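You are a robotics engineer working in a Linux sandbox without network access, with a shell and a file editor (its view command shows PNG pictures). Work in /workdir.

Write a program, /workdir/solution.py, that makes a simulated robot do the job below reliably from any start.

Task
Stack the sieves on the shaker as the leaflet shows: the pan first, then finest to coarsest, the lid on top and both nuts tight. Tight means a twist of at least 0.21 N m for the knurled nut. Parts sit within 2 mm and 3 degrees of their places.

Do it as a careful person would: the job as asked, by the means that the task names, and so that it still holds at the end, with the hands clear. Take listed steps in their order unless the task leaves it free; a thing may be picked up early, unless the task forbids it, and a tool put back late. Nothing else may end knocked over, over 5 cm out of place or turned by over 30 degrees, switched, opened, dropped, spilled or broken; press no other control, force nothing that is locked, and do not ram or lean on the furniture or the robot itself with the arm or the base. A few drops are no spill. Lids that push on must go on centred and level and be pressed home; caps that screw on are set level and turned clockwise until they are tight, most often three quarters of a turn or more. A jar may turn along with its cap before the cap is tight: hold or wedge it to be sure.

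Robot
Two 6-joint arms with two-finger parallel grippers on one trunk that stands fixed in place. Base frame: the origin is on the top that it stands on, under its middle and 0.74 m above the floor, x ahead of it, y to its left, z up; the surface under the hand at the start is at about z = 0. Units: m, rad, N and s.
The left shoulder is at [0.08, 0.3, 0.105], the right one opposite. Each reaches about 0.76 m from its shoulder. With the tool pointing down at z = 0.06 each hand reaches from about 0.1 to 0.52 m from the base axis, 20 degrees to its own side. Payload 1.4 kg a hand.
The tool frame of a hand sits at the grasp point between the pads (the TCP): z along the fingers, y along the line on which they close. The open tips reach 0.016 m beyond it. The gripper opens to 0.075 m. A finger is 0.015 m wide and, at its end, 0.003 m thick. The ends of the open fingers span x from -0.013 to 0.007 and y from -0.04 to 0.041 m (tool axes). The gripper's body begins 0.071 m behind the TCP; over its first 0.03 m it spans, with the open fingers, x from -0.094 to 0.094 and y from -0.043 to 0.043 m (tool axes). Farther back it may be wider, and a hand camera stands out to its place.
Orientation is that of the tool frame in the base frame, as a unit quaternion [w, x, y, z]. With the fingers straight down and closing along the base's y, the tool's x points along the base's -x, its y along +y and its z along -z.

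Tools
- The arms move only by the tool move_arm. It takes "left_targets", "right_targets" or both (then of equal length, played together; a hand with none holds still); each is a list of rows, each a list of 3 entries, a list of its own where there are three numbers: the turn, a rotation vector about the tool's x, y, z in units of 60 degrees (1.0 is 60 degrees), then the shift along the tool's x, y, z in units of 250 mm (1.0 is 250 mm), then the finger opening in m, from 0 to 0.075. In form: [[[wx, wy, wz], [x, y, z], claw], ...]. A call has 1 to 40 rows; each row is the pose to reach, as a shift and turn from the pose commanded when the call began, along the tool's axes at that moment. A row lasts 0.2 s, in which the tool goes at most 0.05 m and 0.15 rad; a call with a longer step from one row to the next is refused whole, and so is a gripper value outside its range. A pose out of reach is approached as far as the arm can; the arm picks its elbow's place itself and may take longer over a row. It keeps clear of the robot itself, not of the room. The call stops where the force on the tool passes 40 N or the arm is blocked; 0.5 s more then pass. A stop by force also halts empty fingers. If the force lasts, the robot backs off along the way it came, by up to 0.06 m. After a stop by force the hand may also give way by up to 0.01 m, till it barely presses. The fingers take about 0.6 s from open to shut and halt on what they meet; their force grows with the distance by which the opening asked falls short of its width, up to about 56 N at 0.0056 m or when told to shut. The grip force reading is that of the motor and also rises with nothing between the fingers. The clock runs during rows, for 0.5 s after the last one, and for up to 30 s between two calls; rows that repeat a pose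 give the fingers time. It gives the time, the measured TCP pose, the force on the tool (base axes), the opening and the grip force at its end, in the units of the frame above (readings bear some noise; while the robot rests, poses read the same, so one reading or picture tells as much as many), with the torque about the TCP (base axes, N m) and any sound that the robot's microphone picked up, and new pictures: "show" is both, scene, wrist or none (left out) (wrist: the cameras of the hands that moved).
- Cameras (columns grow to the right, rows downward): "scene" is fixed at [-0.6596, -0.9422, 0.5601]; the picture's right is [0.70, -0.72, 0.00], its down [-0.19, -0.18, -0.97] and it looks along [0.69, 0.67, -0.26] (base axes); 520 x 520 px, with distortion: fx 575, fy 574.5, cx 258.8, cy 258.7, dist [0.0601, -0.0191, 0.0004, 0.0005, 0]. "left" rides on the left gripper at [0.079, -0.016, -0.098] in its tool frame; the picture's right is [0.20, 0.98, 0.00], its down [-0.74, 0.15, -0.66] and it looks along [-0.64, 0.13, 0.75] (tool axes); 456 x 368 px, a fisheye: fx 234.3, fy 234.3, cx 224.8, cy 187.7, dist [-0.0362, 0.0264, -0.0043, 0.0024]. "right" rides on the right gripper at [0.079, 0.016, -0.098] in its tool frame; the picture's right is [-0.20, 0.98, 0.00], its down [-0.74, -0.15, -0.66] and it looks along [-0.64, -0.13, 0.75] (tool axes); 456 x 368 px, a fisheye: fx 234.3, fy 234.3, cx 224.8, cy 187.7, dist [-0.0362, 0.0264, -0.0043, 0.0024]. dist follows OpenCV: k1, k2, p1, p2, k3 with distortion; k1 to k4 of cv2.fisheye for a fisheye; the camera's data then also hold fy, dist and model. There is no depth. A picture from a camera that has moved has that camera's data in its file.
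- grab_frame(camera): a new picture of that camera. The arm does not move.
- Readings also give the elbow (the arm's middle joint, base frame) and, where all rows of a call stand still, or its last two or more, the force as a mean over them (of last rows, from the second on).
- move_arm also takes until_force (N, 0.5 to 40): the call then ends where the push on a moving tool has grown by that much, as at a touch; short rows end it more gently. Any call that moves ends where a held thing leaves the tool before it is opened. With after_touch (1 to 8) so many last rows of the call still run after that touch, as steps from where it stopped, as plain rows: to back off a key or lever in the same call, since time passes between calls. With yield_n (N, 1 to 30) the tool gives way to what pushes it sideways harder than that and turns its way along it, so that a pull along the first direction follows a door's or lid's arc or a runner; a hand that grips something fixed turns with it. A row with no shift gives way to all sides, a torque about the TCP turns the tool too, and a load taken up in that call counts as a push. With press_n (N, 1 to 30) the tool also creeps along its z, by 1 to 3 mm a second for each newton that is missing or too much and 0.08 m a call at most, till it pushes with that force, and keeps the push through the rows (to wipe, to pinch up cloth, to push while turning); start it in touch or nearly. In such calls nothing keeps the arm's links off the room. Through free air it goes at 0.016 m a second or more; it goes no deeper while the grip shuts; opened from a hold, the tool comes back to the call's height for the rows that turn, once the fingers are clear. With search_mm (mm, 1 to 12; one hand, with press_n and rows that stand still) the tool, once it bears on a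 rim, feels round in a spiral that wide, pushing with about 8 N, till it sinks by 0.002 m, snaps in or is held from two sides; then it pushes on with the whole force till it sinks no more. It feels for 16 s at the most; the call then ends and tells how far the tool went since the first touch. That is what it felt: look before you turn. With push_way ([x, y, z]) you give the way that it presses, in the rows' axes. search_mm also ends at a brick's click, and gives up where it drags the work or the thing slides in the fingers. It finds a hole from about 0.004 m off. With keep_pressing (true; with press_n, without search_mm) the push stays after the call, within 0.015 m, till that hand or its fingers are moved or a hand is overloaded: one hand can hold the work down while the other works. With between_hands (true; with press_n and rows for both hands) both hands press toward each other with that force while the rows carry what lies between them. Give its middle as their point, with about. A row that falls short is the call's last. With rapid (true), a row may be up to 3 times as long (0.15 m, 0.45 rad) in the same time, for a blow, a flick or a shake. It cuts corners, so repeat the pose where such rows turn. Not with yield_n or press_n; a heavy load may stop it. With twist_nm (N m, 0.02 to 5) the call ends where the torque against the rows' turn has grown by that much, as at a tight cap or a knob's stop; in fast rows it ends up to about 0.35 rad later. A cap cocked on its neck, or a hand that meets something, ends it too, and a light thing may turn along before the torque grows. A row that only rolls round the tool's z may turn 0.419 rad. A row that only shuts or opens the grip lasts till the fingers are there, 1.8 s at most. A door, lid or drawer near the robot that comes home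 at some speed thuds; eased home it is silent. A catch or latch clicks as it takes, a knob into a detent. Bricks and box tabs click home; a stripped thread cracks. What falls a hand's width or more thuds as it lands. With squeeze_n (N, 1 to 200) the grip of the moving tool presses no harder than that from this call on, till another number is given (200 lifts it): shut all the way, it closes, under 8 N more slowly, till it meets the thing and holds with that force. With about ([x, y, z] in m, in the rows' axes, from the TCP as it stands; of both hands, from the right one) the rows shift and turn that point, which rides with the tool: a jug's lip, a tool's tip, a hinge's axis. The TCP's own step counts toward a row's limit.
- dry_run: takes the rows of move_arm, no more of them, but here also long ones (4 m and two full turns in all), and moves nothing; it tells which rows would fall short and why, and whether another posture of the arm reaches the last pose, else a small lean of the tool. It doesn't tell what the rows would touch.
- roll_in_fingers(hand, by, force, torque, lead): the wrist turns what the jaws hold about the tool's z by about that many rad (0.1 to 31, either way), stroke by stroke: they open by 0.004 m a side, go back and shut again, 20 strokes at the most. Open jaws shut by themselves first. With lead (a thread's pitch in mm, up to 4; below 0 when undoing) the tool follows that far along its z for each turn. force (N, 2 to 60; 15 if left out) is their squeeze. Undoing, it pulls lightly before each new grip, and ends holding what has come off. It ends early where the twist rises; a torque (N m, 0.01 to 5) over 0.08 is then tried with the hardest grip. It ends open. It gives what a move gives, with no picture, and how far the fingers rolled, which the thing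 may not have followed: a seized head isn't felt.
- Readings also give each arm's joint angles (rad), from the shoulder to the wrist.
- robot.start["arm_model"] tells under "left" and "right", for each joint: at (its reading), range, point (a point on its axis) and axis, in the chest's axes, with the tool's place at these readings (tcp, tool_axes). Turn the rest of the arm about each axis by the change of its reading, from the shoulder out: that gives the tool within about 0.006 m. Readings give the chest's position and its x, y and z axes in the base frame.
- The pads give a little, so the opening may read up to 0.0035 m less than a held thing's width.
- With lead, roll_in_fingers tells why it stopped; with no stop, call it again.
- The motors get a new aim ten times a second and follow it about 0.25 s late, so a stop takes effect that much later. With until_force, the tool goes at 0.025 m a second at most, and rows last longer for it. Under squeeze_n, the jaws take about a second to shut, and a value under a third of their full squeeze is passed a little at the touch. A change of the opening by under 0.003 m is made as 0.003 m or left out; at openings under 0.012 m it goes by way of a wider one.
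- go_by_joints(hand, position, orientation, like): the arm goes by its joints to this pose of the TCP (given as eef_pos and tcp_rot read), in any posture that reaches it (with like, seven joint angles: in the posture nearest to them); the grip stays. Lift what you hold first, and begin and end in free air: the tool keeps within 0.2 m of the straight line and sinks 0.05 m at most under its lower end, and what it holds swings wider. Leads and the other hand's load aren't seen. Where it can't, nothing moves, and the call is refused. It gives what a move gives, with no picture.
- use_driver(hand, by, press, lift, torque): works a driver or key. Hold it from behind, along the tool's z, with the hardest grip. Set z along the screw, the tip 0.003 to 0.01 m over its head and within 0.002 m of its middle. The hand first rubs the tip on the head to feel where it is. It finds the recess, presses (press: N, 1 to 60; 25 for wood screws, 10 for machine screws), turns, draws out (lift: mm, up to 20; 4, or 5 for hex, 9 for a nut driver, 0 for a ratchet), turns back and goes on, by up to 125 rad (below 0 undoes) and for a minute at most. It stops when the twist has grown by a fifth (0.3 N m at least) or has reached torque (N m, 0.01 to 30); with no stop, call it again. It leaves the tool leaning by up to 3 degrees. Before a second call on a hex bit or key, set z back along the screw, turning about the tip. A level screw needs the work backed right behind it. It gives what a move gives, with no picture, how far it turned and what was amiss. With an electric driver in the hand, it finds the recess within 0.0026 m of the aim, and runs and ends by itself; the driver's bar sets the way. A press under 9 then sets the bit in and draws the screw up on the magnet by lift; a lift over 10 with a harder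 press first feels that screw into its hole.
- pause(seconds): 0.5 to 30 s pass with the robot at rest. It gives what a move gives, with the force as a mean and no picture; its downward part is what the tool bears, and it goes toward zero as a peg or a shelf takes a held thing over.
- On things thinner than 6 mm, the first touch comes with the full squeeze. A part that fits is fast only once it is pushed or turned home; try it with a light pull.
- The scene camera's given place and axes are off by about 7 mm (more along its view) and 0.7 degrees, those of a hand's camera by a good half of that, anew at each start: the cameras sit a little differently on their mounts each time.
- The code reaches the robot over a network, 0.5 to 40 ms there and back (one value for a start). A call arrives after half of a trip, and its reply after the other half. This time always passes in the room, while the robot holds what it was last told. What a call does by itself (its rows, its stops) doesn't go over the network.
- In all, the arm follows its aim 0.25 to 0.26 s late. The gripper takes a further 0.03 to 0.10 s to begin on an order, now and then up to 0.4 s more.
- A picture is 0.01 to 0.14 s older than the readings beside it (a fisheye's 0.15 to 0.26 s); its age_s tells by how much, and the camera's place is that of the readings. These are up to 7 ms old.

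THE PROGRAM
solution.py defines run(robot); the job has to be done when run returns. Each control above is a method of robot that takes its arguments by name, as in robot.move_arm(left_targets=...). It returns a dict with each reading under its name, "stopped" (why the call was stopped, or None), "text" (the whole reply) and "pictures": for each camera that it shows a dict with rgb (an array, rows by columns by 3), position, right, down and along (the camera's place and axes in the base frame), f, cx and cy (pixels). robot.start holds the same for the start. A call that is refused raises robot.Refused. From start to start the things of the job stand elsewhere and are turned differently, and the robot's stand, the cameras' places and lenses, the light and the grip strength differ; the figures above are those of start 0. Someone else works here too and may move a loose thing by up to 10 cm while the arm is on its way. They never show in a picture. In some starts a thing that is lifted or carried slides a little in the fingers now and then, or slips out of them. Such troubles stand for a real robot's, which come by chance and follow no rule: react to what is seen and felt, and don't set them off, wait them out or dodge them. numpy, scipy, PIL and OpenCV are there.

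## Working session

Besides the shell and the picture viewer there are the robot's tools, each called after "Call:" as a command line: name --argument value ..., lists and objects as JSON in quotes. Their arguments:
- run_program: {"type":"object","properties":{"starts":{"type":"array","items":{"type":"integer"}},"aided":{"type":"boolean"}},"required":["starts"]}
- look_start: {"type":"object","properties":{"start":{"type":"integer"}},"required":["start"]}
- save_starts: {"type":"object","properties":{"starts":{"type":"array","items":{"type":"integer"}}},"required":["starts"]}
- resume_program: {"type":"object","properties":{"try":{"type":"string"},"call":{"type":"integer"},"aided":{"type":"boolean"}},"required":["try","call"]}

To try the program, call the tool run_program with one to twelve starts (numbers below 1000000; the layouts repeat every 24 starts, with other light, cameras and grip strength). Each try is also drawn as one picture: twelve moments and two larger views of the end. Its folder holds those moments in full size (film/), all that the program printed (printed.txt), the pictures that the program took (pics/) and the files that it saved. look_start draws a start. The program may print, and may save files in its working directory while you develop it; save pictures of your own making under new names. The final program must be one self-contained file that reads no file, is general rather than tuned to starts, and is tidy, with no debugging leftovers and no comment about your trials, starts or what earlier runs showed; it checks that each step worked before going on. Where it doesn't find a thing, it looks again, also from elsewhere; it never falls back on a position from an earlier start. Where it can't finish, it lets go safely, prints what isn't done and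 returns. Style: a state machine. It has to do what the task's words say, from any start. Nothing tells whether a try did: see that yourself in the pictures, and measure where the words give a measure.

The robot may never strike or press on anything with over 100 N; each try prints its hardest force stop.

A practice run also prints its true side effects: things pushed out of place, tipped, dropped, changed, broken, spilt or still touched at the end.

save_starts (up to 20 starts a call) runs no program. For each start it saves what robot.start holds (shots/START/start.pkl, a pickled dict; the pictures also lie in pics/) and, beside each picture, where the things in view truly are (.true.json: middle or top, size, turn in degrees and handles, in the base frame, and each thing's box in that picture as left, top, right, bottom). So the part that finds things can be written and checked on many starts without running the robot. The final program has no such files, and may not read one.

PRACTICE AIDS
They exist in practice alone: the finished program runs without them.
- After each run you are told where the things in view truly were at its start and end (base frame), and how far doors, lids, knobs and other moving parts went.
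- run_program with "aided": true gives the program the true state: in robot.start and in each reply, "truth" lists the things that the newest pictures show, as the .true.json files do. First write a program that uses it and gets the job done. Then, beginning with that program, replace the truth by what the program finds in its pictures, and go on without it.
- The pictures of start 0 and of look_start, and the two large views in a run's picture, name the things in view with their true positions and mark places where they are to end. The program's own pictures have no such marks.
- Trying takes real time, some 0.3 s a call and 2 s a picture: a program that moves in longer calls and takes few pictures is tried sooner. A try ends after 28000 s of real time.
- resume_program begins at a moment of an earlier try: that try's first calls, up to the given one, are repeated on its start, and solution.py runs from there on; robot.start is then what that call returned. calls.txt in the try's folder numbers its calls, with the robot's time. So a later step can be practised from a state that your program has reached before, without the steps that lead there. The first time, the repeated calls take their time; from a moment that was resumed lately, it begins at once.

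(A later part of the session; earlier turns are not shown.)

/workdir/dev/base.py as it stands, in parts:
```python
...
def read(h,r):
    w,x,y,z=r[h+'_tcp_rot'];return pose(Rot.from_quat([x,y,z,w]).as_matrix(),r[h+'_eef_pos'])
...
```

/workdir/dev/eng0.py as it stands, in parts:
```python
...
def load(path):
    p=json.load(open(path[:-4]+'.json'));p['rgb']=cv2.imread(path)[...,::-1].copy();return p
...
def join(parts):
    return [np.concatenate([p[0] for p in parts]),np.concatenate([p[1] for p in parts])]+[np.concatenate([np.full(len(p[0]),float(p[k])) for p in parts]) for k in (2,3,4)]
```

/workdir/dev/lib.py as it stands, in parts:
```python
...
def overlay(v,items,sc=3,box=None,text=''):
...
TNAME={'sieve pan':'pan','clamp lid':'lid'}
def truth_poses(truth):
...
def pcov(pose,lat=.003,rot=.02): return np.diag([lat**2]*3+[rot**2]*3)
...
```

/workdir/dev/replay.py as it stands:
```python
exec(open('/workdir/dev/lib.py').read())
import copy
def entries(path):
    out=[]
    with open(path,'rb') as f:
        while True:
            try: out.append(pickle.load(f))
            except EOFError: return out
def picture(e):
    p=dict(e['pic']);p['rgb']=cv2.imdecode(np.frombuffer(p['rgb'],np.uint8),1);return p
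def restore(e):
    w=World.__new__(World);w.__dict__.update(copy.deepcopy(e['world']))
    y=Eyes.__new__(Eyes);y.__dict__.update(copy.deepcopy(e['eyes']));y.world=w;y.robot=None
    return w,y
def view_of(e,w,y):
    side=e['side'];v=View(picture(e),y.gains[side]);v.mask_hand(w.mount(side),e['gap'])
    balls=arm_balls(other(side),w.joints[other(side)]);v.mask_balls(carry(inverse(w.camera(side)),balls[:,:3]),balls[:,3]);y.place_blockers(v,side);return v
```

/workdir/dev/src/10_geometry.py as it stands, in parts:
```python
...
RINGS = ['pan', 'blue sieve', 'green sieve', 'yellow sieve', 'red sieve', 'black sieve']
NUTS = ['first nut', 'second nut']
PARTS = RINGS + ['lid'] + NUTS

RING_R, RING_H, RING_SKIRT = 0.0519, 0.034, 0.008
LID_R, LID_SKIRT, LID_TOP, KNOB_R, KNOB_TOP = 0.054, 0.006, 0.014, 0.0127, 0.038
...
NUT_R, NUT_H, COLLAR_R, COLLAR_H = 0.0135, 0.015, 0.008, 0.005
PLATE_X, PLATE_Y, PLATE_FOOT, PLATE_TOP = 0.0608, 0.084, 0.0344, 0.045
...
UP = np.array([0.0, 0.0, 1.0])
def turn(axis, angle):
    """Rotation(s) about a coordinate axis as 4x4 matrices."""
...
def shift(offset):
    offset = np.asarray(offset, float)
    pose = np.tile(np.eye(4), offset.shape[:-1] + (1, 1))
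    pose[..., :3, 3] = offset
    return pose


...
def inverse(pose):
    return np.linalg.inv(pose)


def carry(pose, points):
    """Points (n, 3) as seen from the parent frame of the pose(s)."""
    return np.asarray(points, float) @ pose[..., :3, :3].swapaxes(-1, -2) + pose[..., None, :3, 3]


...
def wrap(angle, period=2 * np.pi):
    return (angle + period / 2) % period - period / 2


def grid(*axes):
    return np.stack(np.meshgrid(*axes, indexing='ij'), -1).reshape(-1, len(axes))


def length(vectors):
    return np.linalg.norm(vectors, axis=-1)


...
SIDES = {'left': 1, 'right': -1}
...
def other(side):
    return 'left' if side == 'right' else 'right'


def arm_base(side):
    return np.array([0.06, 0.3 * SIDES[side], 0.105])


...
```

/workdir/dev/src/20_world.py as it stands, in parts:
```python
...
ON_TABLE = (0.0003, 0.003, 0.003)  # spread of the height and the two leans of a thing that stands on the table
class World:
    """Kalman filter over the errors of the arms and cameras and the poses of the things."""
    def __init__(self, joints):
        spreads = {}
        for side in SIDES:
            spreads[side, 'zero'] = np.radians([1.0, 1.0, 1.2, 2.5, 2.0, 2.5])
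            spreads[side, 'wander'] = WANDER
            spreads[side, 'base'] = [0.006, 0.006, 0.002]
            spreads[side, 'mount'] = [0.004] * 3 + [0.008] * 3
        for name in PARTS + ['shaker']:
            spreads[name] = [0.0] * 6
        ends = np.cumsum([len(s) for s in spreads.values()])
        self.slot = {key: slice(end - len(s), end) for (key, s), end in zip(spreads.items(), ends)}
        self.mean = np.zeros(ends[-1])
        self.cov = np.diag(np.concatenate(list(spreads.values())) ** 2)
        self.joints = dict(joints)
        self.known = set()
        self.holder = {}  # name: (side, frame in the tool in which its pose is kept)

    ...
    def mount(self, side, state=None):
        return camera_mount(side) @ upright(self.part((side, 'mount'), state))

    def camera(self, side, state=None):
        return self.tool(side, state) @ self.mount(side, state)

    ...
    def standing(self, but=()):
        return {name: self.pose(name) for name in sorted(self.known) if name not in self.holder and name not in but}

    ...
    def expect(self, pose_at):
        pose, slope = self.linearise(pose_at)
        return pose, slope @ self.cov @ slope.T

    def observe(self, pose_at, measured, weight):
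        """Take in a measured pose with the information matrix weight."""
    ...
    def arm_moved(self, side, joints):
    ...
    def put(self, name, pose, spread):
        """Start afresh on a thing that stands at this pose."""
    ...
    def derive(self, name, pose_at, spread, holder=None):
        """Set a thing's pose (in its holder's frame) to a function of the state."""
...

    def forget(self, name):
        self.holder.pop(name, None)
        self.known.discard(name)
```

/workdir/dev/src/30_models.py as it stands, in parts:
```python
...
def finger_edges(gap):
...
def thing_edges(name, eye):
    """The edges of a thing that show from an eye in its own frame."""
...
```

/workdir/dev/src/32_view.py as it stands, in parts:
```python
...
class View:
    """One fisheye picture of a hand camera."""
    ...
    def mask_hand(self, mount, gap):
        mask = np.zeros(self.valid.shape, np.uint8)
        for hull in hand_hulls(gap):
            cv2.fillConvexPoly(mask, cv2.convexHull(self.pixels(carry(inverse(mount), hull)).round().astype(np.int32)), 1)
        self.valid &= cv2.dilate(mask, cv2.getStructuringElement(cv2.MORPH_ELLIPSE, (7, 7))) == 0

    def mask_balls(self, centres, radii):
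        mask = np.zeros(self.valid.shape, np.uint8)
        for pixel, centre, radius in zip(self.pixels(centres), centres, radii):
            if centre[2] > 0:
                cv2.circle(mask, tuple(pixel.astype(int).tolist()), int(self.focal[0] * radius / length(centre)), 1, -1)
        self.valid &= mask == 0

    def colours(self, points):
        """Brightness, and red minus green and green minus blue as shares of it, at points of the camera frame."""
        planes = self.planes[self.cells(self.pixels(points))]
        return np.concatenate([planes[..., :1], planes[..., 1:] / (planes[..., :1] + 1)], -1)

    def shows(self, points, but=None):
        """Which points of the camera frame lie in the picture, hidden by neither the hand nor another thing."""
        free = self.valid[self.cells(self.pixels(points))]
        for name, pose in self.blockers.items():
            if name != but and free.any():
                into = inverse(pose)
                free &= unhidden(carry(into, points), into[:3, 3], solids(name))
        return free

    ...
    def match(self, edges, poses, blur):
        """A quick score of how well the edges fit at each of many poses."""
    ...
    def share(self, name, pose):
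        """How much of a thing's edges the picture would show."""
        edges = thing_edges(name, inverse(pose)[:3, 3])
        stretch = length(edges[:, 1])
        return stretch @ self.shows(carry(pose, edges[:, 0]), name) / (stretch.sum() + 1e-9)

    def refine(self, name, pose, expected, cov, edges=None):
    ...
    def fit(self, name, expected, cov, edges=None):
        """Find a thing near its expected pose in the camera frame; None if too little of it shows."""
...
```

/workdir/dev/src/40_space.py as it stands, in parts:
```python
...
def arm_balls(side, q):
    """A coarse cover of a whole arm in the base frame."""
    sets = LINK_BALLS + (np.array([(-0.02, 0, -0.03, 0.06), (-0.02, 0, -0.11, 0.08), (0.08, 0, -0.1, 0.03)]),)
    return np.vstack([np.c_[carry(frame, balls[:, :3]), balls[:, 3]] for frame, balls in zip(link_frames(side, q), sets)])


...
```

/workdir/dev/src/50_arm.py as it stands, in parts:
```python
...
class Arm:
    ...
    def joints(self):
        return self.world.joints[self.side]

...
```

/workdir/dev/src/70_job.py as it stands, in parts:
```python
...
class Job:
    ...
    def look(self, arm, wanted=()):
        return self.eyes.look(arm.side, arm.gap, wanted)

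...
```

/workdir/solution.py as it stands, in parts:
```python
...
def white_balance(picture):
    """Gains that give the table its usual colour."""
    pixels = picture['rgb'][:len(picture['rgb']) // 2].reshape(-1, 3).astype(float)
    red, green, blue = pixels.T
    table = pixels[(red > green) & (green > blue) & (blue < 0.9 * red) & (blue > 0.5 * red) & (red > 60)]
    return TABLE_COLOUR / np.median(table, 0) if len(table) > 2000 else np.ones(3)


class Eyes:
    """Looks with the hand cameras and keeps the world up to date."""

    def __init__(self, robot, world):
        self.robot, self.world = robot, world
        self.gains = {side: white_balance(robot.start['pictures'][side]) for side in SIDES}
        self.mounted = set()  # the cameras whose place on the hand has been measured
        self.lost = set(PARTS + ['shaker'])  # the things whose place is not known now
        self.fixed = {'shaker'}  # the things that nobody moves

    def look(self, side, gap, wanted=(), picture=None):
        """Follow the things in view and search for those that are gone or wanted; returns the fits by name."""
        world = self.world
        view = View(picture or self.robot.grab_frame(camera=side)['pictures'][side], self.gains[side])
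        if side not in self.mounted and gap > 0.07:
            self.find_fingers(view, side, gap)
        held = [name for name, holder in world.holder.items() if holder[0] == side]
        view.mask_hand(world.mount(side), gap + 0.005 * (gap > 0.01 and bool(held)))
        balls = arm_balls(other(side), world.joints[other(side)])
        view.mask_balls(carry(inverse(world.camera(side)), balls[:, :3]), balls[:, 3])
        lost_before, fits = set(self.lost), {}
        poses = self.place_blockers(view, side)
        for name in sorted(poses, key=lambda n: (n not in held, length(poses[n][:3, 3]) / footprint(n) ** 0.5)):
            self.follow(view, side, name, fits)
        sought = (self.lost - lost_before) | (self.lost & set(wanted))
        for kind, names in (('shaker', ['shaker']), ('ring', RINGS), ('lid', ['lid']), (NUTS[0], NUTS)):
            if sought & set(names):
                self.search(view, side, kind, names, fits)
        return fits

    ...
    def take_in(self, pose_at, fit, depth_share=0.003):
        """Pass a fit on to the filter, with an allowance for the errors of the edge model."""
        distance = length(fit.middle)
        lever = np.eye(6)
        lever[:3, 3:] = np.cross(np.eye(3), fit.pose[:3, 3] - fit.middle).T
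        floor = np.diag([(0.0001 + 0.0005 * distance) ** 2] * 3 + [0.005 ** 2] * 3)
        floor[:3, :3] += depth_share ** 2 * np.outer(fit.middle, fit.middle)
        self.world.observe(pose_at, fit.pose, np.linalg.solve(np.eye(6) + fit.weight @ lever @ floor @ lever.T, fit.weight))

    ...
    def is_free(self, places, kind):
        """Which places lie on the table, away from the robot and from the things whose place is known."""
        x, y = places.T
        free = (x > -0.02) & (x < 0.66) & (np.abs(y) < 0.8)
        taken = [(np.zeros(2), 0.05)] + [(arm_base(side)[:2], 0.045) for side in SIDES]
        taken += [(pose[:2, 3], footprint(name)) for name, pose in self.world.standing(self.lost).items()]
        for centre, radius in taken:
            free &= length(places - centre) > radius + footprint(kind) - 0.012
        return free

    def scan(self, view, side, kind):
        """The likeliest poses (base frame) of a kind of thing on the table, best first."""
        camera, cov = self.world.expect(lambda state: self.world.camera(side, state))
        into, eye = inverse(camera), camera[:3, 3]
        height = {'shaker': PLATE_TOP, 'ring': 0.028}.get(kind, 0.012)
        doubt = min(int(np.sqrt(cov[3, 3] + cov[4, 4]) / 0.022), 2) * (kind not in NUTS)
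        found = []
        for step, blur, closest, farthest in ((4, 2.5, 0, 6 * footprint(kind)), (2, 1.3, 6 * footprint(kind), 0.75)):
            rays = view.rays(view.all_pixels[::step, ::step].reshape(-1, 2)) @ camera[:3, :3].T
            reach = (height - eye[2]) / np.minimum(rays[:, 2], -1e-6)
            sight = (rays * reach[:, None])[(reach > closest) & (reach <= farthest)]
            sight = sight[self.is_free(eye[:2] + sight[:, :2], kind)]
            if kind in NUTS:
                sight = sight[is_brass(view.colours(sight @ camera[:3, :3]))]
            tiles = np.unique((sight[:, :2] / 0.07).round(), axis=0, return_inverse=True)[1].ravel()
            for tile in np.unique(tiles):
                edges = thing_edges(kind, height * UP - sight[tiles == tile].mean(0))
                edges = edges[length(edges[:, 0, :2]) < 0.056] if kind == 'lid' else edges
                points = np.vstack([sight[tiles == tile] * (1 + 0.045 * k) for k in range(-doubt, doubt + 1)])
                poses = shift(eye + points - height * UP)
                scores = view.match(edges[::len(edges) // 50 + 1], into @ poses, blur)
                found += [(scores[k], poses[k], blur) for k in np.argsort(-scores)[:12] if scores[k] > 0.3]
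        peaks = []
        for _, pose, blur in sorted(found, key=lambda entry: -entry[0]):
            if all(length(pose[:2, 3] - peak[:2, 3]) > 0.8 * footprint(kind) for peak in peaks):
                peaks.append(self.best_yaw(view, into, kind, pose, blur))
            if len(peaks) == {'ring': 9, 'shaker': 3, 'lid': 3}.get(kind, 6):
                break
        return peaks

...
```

View /workdir/view/a.png

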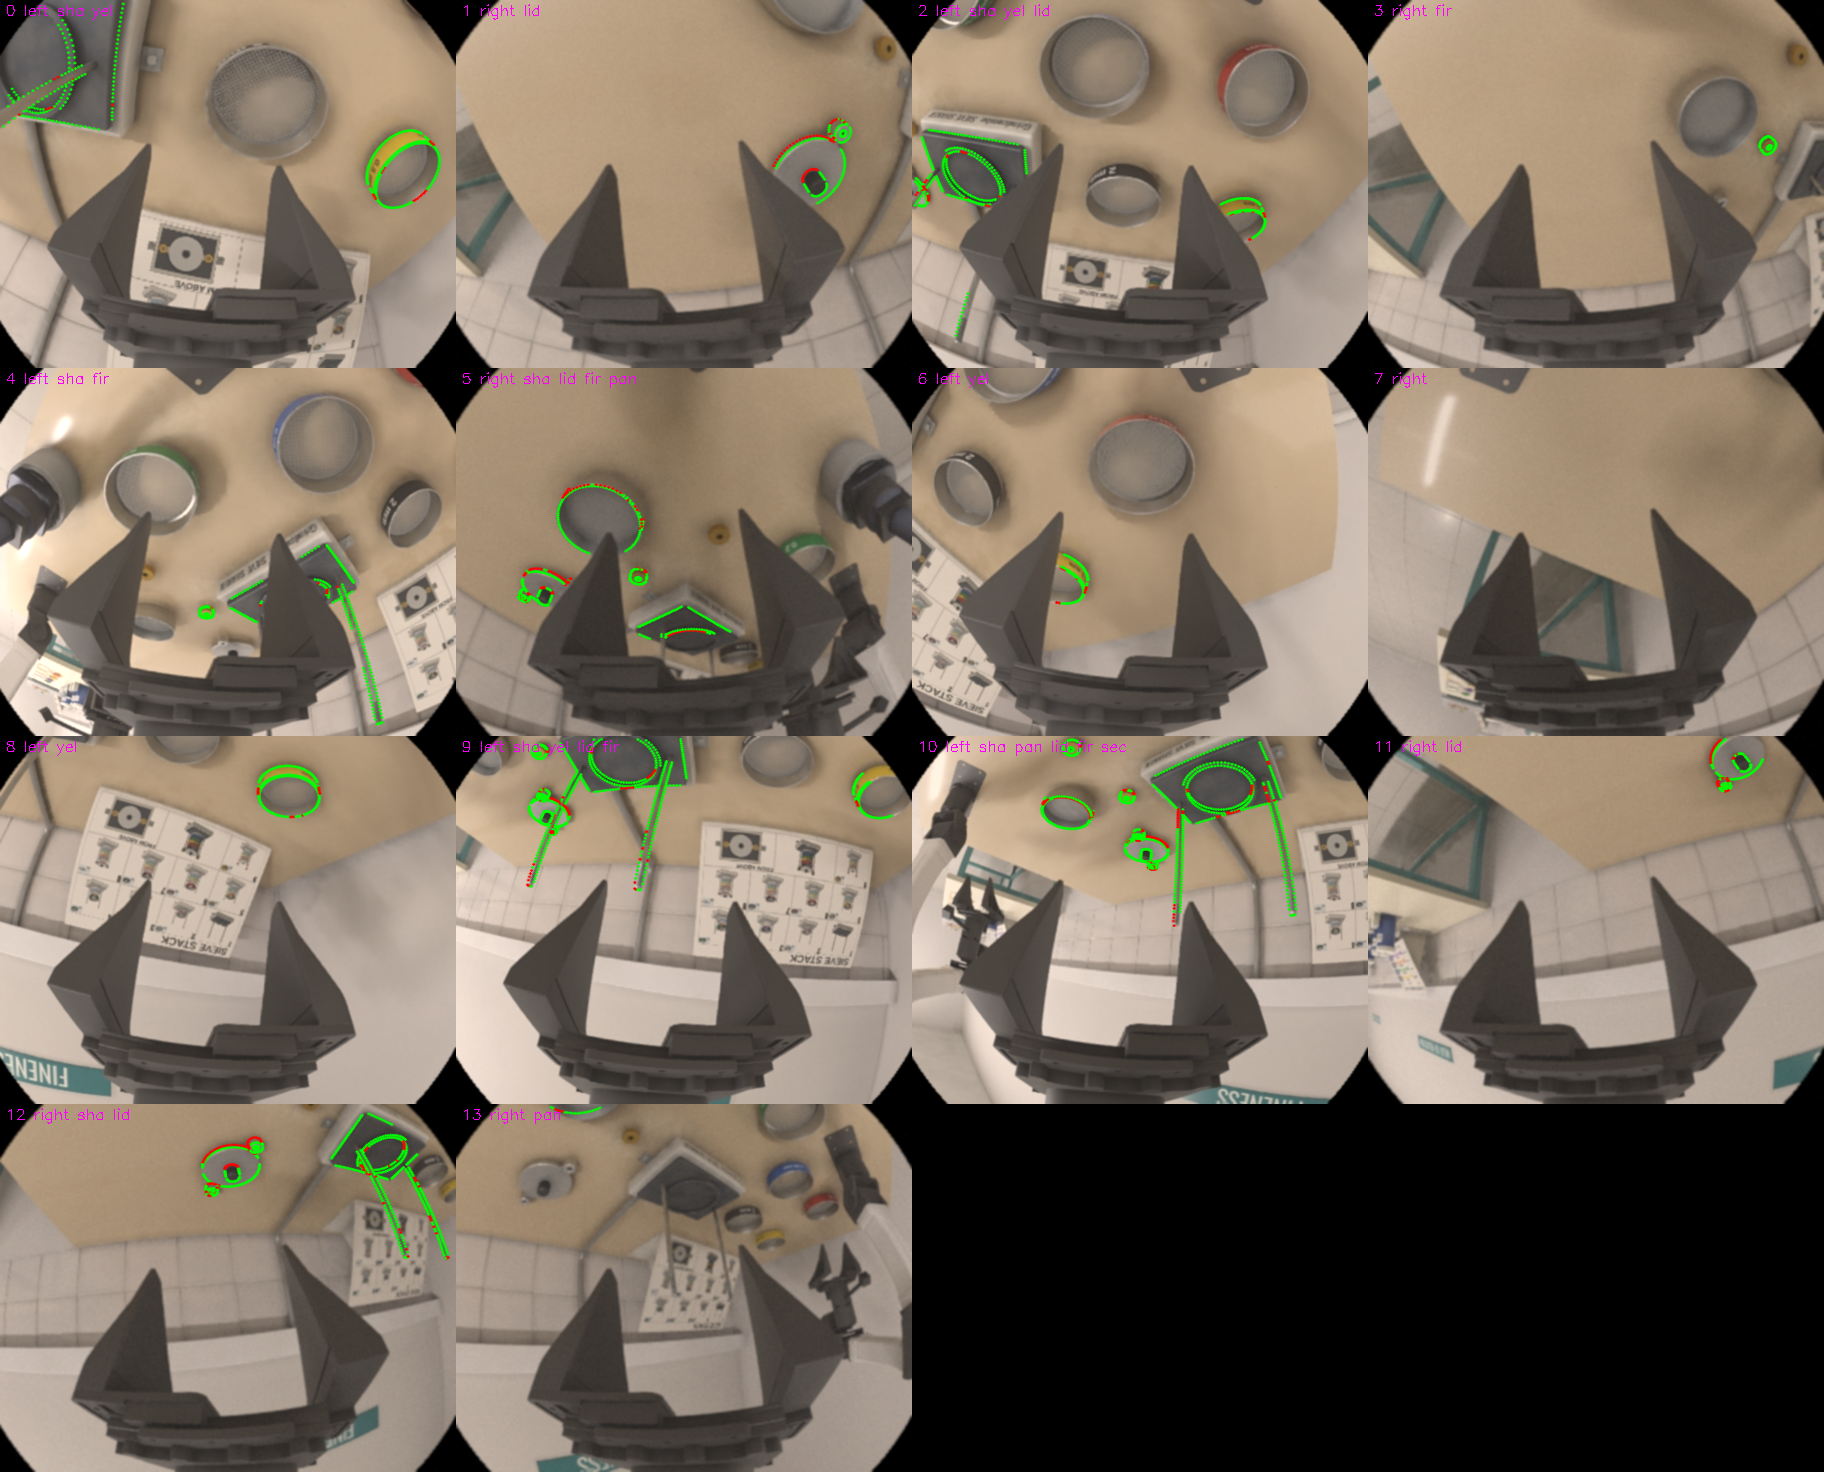

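```bash
cd /workdir && cat > dev/t27.py <<'EOF'
exec(open('/workdir/dev/replay.py').read())
# patches of true rings in survey pictures
rows=[]
for d in sorted(glob.glob('/workdir/runs/018_*')):
    E=entries(d+'/log.pkl')
    for k,e in enumerate(E):
        w,y=restore(e);y.look(e['side'],e['gap'],[],picture(e));v=view_of(e,w,y);side=e['side']
        T=truth_poses(e['truth']);into=inverse(w.camera(side));v.blockers.update({n:into@P for n,P in T.items()})
        for n in RINGS:
            if n not in T: continue
            ex,cov=w.expect(lambda s:inverse(w.camera(side,s))@T[n]);cov+=pcov(ex,.005,.005)
            if v.share(n,ex)<.4 or length(ex[:3,3])>.6: continue
            f=v.fit(n,ex,cov)
            if not f or f.score<.55: continue
            b=v.blockers.pop(n);v.blockers['ring']=b;g=v.refine('ring',f.pose,ex,cov);v.blockers.pop('ring')
            if g:
                pose=g.pose;eye=inverse(pose)[:3,3];A=grid(np.arctan2(eye[1],eye[0])+np.linspace(-.8,.8,33),np.linspace(.014,.028,5))
                pts=carry(pose,np.c_[RING_R*np.cos(A[:,0]),RING_R*np.sin(A[:,0]),A[:,1]]);ok=v.shows(pts,n)
                thick=v.focal[0]*.024*(length(eye[:2])-RING_R)/length(eye-[0,0,.02])**2
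                circle=turn(Z,np.arange(48)*np.pi/24)[:,:3,0];ar=carry(pose,.085*circle);ar=ar[v.shows(ar,n)]
                rows.append(dict(d=d[-7:],k=k,n=n,c=v.colours(pts[ok]),thick=thick,score=f.score,gs=g.score,dist=length(eye),around=v.colours(ar),gap=1000*length(g.pose[:3,3]-f.pose[:3,3])))
            v.blockers[n]=b
pickle.dump(rows,open('/workdir/dev/cols.pkl','wb'))
EOF
time python dev/t27.py
cat > dev/t29.py <<'EOF'
exec(open('/workdir/dev/lib.py').read())
rows=pickle.load(open('/workdir/dev/cols.pkl','rb'))
for n in RINGS:
  for lo,hi in((1.5,4),(4,99)):
    R=[r for r in rows if r['n']==n and len(r['c'])>60 and lo<r['thick']<hi];F=[]
    for r in R:
        c=r['c'];ch=c[:,1:]-(.13,.14);top=np.argsort(-length(ch))[:len(c)//3];m=np.median(ch[top],0)
        F.append([length(m),np.degrees(np.arctan2(m[1],m[0]))%360,np.percentile(c[:,0],25)/np.percentile(r['around'][:,0],70),np.percentile(c[:,0],25),np.median(c[:,2]),r['gs'],r['gap']])
    print(n,lo,len(R));
    if R: print(np.percentile(F,[0,10,50,90,100],axis=0).round(2))
EOF
python dev/t29.py
```

```text
pan 1.5 0
pan 4 34
[[  0.06  53.53   0.63  88.35   0.18   0.63   0.01]
 [  0.07  57.72   0.64  93.     0.19   0.66   0.02]
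 [  0.07  64.21   0.7  104.05   0.2    0.77   0.31]
 [  0.08  68.73   0.75 112.5    0.21   0.83   3.44]
 [  0.1   76.52   0.78 133.36   0.22   0.88   6.18]]
blue sieve 1.5 2
[[  0.12 245.98   0.62 102.7    0.02   0.69   0.86]
 [  0.13 246.76   0.63 103.25   0.02   0.7    1.  ]
 [  0.14 249.87   0.66 105.42   0.04   0.73   1.6 ]
 [  0.16 252.99   0.69 107.6    0.05   0.75   2.2 ]
 [  0.16 253.76   0.7  108.14   0.05   0.76   2.35]]
blue sieve 4 31
[[  0.28 238.44   0.42  70.55  -0.35   0.57   0.12]
 [  0.39 240.65   0.49  73.97  -0.28   0.65   0.24]
 [  0.48 242.08   0.58  87.06  -0.23   0.78   0.75]
 [  0.55 245.03   0.69 105.95  -0.15   0.86   3.2 ]
 [  0.62 247.65   0.73 112.52  -0.08   0.9   25.32]]
green sieve 1.5 1
[[  0.27 138.53   0.62  93.46   0.27   0.85   0.37]
 [  0.27 138.53   0.62  93.46   0.27   0.85   0.37]
 [  0.27 138.53   0.62  93.46   0.27   0.85   0.37]
 [  0.27 138.53   0.62  93.46   0.27   0.85   0.37]
 [  0.27 138.53   0.62  93.46   0.27   0.85   0.37]]
green sieve 4 35
[[  0.28 135.73   0.43  61.33   0.29   0.54   0.09]
 [  0.41 143.03   0.46  67.7    0.33   0.58   0.24]
 [  0.55 146.01   0.49  74.91   0.4    0.67   1.45]
 [  0.63 147.96   0.55  84.58   0.45   0.78   4.63]
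 [  0.67 148.89   0.63 105.99   0.48   0.84  23.87]]
yellow sieve 1.5 0
yellow sieve 4 49
[[  0.43  73.77   0.57  76.39   0.5    0.56   0.09]
 [  0.45  74.28   0.65  82.33   0.52   0.62   0.28]
 [  0.55  75.55   0.72 105.42   0.63   0.74   1.27]
 [  0.58  76.89   0.8  121.37   0.67   0.82  11.36]
 [  0.62  78.44   0.89 132.02   0.72   0.86  17.85]]
red sieve 1.5 1
[[  0.29 356.45   0.66 105.15   0.12   0.82   1.39]
 [  0.29 356.45   0.66 105.15   0.12   0.82   1.39]
 [  0.29 356.45   0.66 105.15   0.12   0.82   1.39]
 [  0.29 356.45   0.66 105.15   0.12   0.82   1.39]
 [  0.29 356.45   0.66 105.15   0.12   0.82   1.39]]
red sieve 4 24
[[  0.4    0.06   0.48  71.1    0.1    0.66   0.03]
 [  0.58   0.51   0.51  76.78   0.1    0.68   0.21]
 [  0.7  357.38   0.56  87.82   0.11   0.74   0.73]
 [  0.77 358.93   0.63  95.72   0.13   0.8    3.86]
 [  0.79 359.16   0.65  99.41   0.15   0.85   6.42]]
black sieve 1.5 1
[[  0.04 236.7    0.75 121.89   0.13   0.75   0.57]
 [  0.04 236.7    0.75 121.89   0.13   0.75   0.57]
 [  0.04 236.7    0.75 121.89   0.13   0.75   0.57]
 [  0.04 236.7    0.75 121.89   0.13   0.75   0.57]
 [  0.04 236.7    0.75 121.89   0.13   0.75   0.57]]
black sieve 4 51
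[[  0.04  52.22   0.35  52.53   0.06   0.51   0.03]
 [  0.05 225.85   0.39  56.36   0.07   0.63   0.23]
 [  0.07 235.33   0.41  60.94   0.09   0.71   0.99]
 [  0.1  243.31   0.47  68.58   0.11   0.77   3.66]
 [  0.12 258.65   0.53  82.33   0.14   0.87  15.54]]
real	1m2.217s
user	1m21.618s
sys	0m0.663s
```

```bash
cd /workdir && python - <<'EOF'
import re
p='dev/src/10_geometry.py';s=open(p).read()
s=s.replace("""PARTS = RINGS + ['lid'] + NUTS
""","""PARTS = RINGS + ['lid'] + NUTS
UNNAMED = [f'ring {k + 1}' for k in range(len(RINGS))]  # rings whose colour has not been seen yet
""")
open(p,'w').write(s)
p='dev/src/20_world.py';s=open(p).read()
s=s.replace("for name in PARTS + ['shaker']:","for name in PARTS + UNNAMED + ['shaker']:")
s=s.replace('''    def forget(self, name):''','''    def rename(self, old, new):
        self.derive(new, lambda state: self.pose(old, state), [0] * 6)
        self.forget(old)

    def forget(self, name):''')
open(p,'w').write(s)
p='dev/src/32_view.py';s=open(p).read()
s=s.replace('''    def shows(self, points, but=None):''','''    def colours_on(self, name, pose, points):
        """The colours at those points of a thing's frame that show."""
        points = carry(pose, points)
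        return self.colours(points[self.shows(points, name)])

    def shows(self, points, but=None):''')
open(p,'w').write(s)
EOF
cat > dev/src/45_eyes.py <<'EOF'
# ------------------------------------------------------------------ finding and following the things

TABLE_COLOUR = np.array([180.0, 155.0, 125.0])
GREY = np.array([0.13, 0.14])  # red minus green and green minus blue of a grey thing, as shares of its brightness
BAND_HUE = {'blue sieve': -2.06, 'green sieve': 2.55, 'yellow sieve': 1.32, 'red sieve': 0.0}
KINDS = {'shaker': ['shaker'], 'ring': RINGS + UNNAMED, 'lid': ['lid'], NUTS[0]: NUTS}
CIRCLE = turn(Z, np.arange(48) * np.pi / 24)[:, :3, 0]


def footprint(name):
    return {'lid': LID_R, 'shaker': 0.068}.get(name, NUT_R if name in NUTS else RING_R)


def is_brass(colours):
    return (colours[..., 1] > 0.2) & (colours[..., 1] < 0.5) & (colours[..., 2] > 0.36) & (colours[..., 0] > 50)


def white_balance(picture):
    """Gains that give the table its usual colour."""
    pixels = picture['rgb'][:len(picture['rgb']) // 2].reshape(-1, 3).astype(float)
    red, green, blue = pixels.T
    table = pixels[(red > green) & (green > blue) & (blue < 0.9 * red) & (blue > 0.5 * red) & (red > 60)]
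    return TABLE_COLOUR / np.median(table, 0) if len(table) > 2000 else np.ones(3)


def ring_name(view, name, pose):
    """Which ring this is, by the colour of its wall; None if that does not show clearly."""
    eye = inverse(pose)[:3, 3]
    angle, height = grid(np.arctan2(eye[1], eye[0]) + np.linspace(-0.8, 0.8, 33), np.linspace(0.014, 0.028, 5)).T
    wall = view.colours_on(name, pose, np.c_[RING_R * np.cos(angle), RING_R * np.sin(angle), height])
    around = view.colours_on(name, pose, 0.085 * CIRCLE)
    pixels_high = view.focal[0] * 0.024 * (length(eye[:2]) - RING_R) / length(eye - 0.02 * UP) ** 2
    if len(wall) < 60 or len(around) < 10 or pixels_high < 2.5:
        return None
    tint = wall[:, 1:] - GREY
    tint = np.median(tint[np.argsort(-length(tint))[:len(tint) // 3]], 0)
    for candidate, hue in BAND_HUE.items():
        if length(tint) > 0.25 and abs(wrap(np.arctan2(tint[1], tint[0]) - hue)) < 0.3:
            return candidate
    if length(tint) < 0.15 and pixels_high > 5:
        shade, warmth = np.percentile(wall[:, 0], 25) / np.percentile(around[:, 0], 70), np.median(wall[:, 2])
        if shade > 0.6 and warmth > 0.17:
            return 'pan'
        if shade < 0.56 and warmth < 0.155:
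            return 'black sieve'
    return None


def is_convincing(view, name, fit):
    if fit is None or fit.score < 0.62 or fit.surprise > 20:
        return False
    if view.share(name, fit.pose) < (0.3 if name == 'shaker' else 0.5):
        return False
    if name not in NUTS:
        return True
    top, around = (view.colours(carry(fit.pose, points)) for points in (0.009 * CIRCLE + NUT_H * UP, 0.03 * CIRCLE))
    return fit.score > 0.68 and is_brass(top).mean() > 0.7 and (np.abs(around[:, 2] - 0.22) < 0.08).mean() > 0.5


class Eyes:
    """Looks with the hand cameras and keeps the world up to date."""

    def __init__(self, robot, world):
        self.robot, self.world = robot, world
        self.gains = {side: white_balance(robot.start['pictures'][side]) for side in SIDES}
        self.mounted = set()  # the cameras whose place on the hand has been measured
        self.lost = set(PARTS + UNNAMED + ['shaker'])  # the things whose place is not known now
        self.fixed = {'shaker'}  # the things that nobody moves

    def look(self, side, gap, wanted=(), picture=None):
        """Follow the things in view and search for those that are gone or wanted; returns the fits by name."""
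        world = self.world
        view = View(picture or self.robot.grab_frame(camera=side)['pictures'][side], self.gains[side])
        if side not in self.mounted and gap > 0.07:
            self.find_fingers(view, side, gap)
        held = [name for name, holder in world.holder.items() if holder[0] == side]
        view.mask_hand(world.mount(side), gap + 0.005 * (gap > 0.01 and bool(held)))
        balls = arm_balls(other(side), world.joints[other(side)])
        view.mask_balls(carry(inverse(world.camera(side)), balls[:, :3]), balls[:, 3])
        lost_before, fits = set(self.lost), {}
        poses = self.place_blockers(view, side)
        for name in sorted(poses, key=lambda n: (n not in held, length(poses[n][:3, 3]) / footprint(n) ** 0.5)):
            self.follow(view, side, name, fits)
        sought = (self.lost - lost_before) | (self.lost & set(wanted))
        for kind, names in KINDS.items():
            if sought & set(names):
                self.search(view, side, kind, fits)
        self.name_rings(view, side, fits)
        return fits

    def place_blockers(self, view, side):
        into = inverse(self.world.camera(side))
        view.blockers = {name: into @ self.world.pose(name) for name in sorted(self.world.known - self.lost)}
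        return view.blockers

    def is_loose(self, name):
        return name not in self.fixed and name not in self.world.holder

    def seen_from(self, side, name):
        return lambda state: inverse(self.world.camera(side, state)) @ self.world.pose(name, state)

    def take_in(self, pose_at, fit, depth_share=0.003):
        """Pass a fit on to the filter, with an allowance for the errors of the edge model."""
        distance = length(fit.middle)
        lever = np.eye(6)
        lever[:3, 3:] = np.cross(np.eye(3), fit.pose[:3, 3] - fit.middle).T
        floor = np.diag([(0.0001 + 0.0005 * distance) ** 2] * 3 + [0.005 ** 2] * 3)
        floor[:3, :3] += depth_share ** 2 * np.outer(fit.middle, fit.middle)
        self.world.observe(pose_at, fit.pose, np.linalg.solve(np.eye(6) + fit.weight @ lever @ floor @ lever.T, fit.weight))

    def find_fingers(self, view, side, gap):
        def pose_at(state):
            return inverse(self.world.mount(side, state))

        fit = view.fit('fingers', *self.world.expect(pose_at), finger_edges(gap))
        if fit and fit.score > 0.75:
            self.take_in(pose_at, fit, 0.006)
            self.mounted.add(side)

    def follow(self, view, side, name, fits):
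        expected, cov = self.world.expect(self.seen_from(side, name))
        size = view.focal[0] * footprint(name) / length(expected[:3, 3])
        share = view.share(name, expected)
        if share < 0.2 or size < (6 if name in NUTS else 20):
            return
        fit = view.fit(name, expected, cov)
        if fit and fit.score > 0.5 and fit.surprise < 30 and fit.extent > 30:
            self.take_in(self.seen_from(side, name), fit)
            fits[name] = fit
        elif share > 0.55 and self.is_loose(name):
            self.lost.add(name)
        self.place_blockers(view, side)

    def is_free(self, places, kind):
        """Which places lie on the table, away from the robot and from the things whose place is known."""
        x, y = places.T
        free = (x > -0.02) & (x < 0.66) & (np.abs(y) < 0.8)
        taken = [(np.zeros(2), 0.05)] + [(arm_base(side)[:2], 0.045) for side in SIDES]
        taken += [(pose[:2, 3], footprint(name)) for name, pose in self.world.standing(self.lost).items()]
        for centre, radius in taken:
            free &= length(places - centre) > radius + footprint(kind) - 0.012
        return free

    def scan(self, view, side, kind):
        """The likeliest poses (base frame) of a kind of thing on the table, best first."""
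        camera, cov = self.world.expect(lambda state: self.world.camera(side, state))
        into, eye = inverse(camera), camera[:3, 3]
        height = {'shaker': PLATE_TOP, 'ring': 0.028}.get(kind, 0.012)
        doubt = min(int(np.sqrt(cov[3, 3] + cov[4, 4]) / 0.022), 2) * (kind not in NUTS)
        found = []
        for step, blur, closest, farthest in ((4, 2.5, 0, 6 * footprint(kind)), (2, 1.3, 6 * footprint(kind), 0.6)):
            rays = view.rays(view.all_pixels[::step, ::step].reshape(-1, 2)) @ camera[:3, :3].T
            reach = (height - eye[2]) / np.minimum(rays[:, 2], -1e-6)
            sight = (rays * reach[:, None])[(reach > closest) & (reach <= farthest)]
            sight = sight[self.is_free(eye[:2] + sight[:, :2], kind)]
            if kind in NUTS:
                sight = sight[is_brass(view.colours(sight @ camera[:3, :3]))]
            tiles = np.unique((sight[:, :2] / 0.07).round(), axis=0, return_inverse=True)[1].ravel()
            for tile in np.unique(tiles):
                edges = thing_edges(kind, height * UP - sight[tiles == tile].mean(0))
                edges = edges[length(edges[:, 0, :2]) < 0.056] if kind == 'lid' else edges
                points = np.vstack([sight[tiles == tile] * (1 + 0.045 * k) for k in range(-doubt, doubt + 1)])
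                poses = shift(eye + points - height * UP)
                scores = view.match(edges[::len(edges) // 50 + 1], into @ poses, blur)
                found += [(scores[k], poses[k], blur) for k in np.argsort(-scores)[:12] if scores[k] > 0.3]
        peaks = []
        for _, pose, blur in sorted(found, key=lambda entry: -entry[0]):
            if all(length(pose[:2, 3] - peak[:2, 3]) > 0.8 * footprint(kind) for peak in peaks):
                peaks.append(self.best_yaw(view, into, kind, pose, blur))
            if len(peaks) == {'ring': 9, 'shaker': 3, 'lid': 3}.get(kind, 6):
                break
        return peaks

    @staticmethod
    def best_yaw(view, into, kind, pose, blur):
        if kind not in ('lid', 'shaker'):
            return pose
        tries = []
        for yaw in np.arange(-1.57, 1.57, 0.07) if kind == 'lid' else np.arange(-0.3, 0.31, 0.03):
            poses = shift(grid((-0.003, 0, 0.003), (-0.003, 0, 0.003), (0,))) @ pose @ turn(Z, yaw)
            scores = view.match(thing_edges(kind, inverse(into @ poses[4])[:3, 3]), into @ poses, blur)
            tries.append((scores.max(), poses[scores.argmax()]))
        return max(tries, key=lambda entry: entry[0])[1]

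    def search(self, view, side, kind, fits):
        """Take up the things of a kind that stand where nothing was known to be."""
        world = self.world
        for pose in self.scan(view, side, kind):
            missing = [name for name in (UNNAMED if kind == 'ring' else KINDS[kind]) if name in self.lost]
            if not missing or not self.is_free(pose[None, :2, 3], kind)[0]:
                continue
            start = inverse(world.camera(side)) @ pose
            pose = shift(-pose[2, 3] * UP) @ pose
            expected, cov = world.expect(lambda state: inverse(world.camera(side, state)) @ pose)
            spread = (0.03, 0.03, *ON_TABLE, 0.1)
            axes = np.kron(np.eye(2), expected[:3, :3])
            cov += axes @ np.diag(np.square(spread)) @ axes.T
            name = looks = missing[0]
            fit = view.refine(name, start, expected, cov)
            if kind == 'ring' and fit:
                looks = ring_name(view, name, fit.pose) or name
                fit = view.refine(looks, fit.pose, expected, cov)
            if is_convincing(view, looks, fit):
                world.put(name, pose, spread)
                self.take_in(self.seen_from(side, name), fit)
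                self.lost.discard(name)
                self.place_blockers(view, side)
                fits[name] = fit

    def name_rings(self, view, side, fits):
        """Name the rings on the table by their colours; the newest sight of a ring counts."""
        for old in [name for name in fits if name in KINDS['ring'] and self.is_loose(name)]:
            new = ring_name(view, old, view.blockers[old])
            if new and new not in fits and self.is_loose(new):
                self.world.rename(old, new)
                self.lost = self.lost - {new} | {old}
                fits[new] = fits.pop(old)
                self.place_blockers(view, side)
        for name in self.lost & set(UNNAMED):
            self.world.forget(name)
EOF
cat > dev/t30.py <<'EOF'
exec(open('/workdir/dev/replay.py').read())
verbose=len(sys.argv)>2
for d in sorted(glob.glob(sys.argv[1])):
    E=entries(d+'/log.pkl');w=World(E[0]['world']['joints']);y=Eyes.__new__(Eyes);y.__dict__.update(copy.deepcopy(E[0]['eyes']));y.world=w;y.lost=set(PARTS+UNNAMED+['shaker']);ims=[];T={};t0=time.process_time();out=[]
    for k,e in enumerate(E):
        for s in SIDES: w.arm_moved(s,e['world']['joints'][s])
        before=set(y.lost);fits=y.look(e['side'],e['gap'],PARTS+['shaker'],picture(e))
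        for t in e['truth']: T[t['name'],round(t['centre'][0],2),round(t['centre'][1],2)]=np.array(t['centre'])
        new=y.lost-before-set(UNNAMED)
        if new: out.append(f'{k}:lost {new}')
        if verbose:
            print(k,e['side'],' '.join(f'{n[:6]}:{f.score:.2f}/{f.surprise:.0f}' for n,f in fits.items()),new or '')
            v=view_of(e,w,y);ims.append(overlay(v,[(n,f.pose,None) for n,f in fits.items()],1,text=f"{k} {e['side']} "+' '.join(n[:3] for n in fits)))
    s=''
    for n in sorted(w.known-y.lost-{'shaker'}):
        c=[p for (m,_,_),p in T.items() if n in UNNAMED or TNAME.get(m,m)==('knurled nut' if n in NUTS else n)]
        s+=f' {n[:3]}:'+(f'{1000*min(length(p[:2]-w.pose(n)[:2,3]) for p in c):.0f}' if c else '?')
    print(d[-7:],s,'MISSING',y.lost-set(UNNAMED),out,f'{time.process_time()-t0:.0f}s',flush=True)
    if verbose: tile(ims,4)
EOF
export OMP_NUM_THREADS=1 OPENBLAS_NUM_THREADS=1; (python dev/t30.py 'runs/018_start1*' > /tmp/a.txt &  python dev/t30.py 'runs/018_start[02-9]' > /tmp/b.txt; wait); cat /tmp/a.txt /tmp/b.txt
```

```text
_start1  bla:6 blu:3 fir:8 lid:10 pan:7 red:4 sec:7 yel:7 MISSING {'green sieve'} [] 13s
start12  bla:6 blu:5 fir:6 gre:7 lid:7 pan:9 red:5 sec:6 yel:6 MISSING set() [] 11s
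start15  lid:23 yel:15 MISSING {'blue sieve', 'red sieve', 'first nut', 'green sieve', 'black sieve', 'second nut', 'pan'} [] 4s
start16  bla:2 blu:1 fir:2 gre:3 lid:2 pan:2 red:1 sec:2 yel:2 MISSING set() [] 15s
start17  fir:6 lid:13 yel:7 MISSING {'blue sieve', 'red sieve', 'green sieve', 'second nut', 'black sieve', 'pan'} [] 5s
_start0  bla:10 blu:10 fir:9 gre:10 lid:8 pan:9 sec:9 yel:11 MISSING {'red sieve'} [] 15s
_start2  bla:2 blu:4 fir:3 lid:3 pan:3 red:4 rin:3 sec:2 yel:4 MISSING {'green sieve'} [] 21s
_start3  blu:11 fir:9 gre:9 lid:9 pan:7 red:13 sec:7 yel:14 MISSING {'black sieve'} [] 14s
_start4  bla:8 fir:8 gre:8 lid:8 pan:9 sec:8 yel:8 MISSING {'blue sieve', 'red sieve'} [] 21s
_start5  bla:6 fir:9 gre:5 lid:3 pan:2 red:8 sec:3 yel:6 MISSING {'blue sieve'} [] 13s
_start6  bla:8 blu:1 fir:8 gre:5 lid:10 pan:11 red:9 sec:6 yel:11 MISSING set() [] 15s
_start8  bla:6 blu:6 fir:4 lid:4 pan:1 red:6 yel:7 MISSING {'second nut', 'green sieve'} [] 15s
```

```bash
cd /workdir && python dev/t30.py runs/018_start4 v
```

```text
0 left shaker:0.65/0 first :0.85/0 yellow:0.81/0 
1 right lid:0.71/2 
2 left shaker:0.87/0 yellow:0.82/0 lid:0.83/0 first :0.72/0 second:0.93/0 
3 right lid:0.72/0 
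4 left shaker:0.86/2 second:0.78/0 yellow:0.82/0 lid:0.71/1 green :0.71/1 black :0.67/0 
5 right lid:0.67/0 green :0.76/3 pan:0.72/0 
6 left yellow:0.82/2 first :0.75/0 
7 right  
8 left shaker:0.79/0 yellow:0.79/2 black :0.72/0 first :0.79/0 
9 left shaker:0.89/1 yellow:0.80/1 black :0.74/0 lid:0.68/1 
10 left shaker:0.89/2 pan:0.74/1 lid:0.65/0 black :0.76/1 
11 right lid:0.76/0 
12 right lid:0.68/1 shaker:0.85/1 
13 right lid:0.68/1 green :0.67/2 shaker:0.79/1 
_start4  bla:8 fir:8 gre:8 lid:8 pan:9 sec:8 yel:8 MISSING {'red sieve', 'blue sieve'} [] 23s
```

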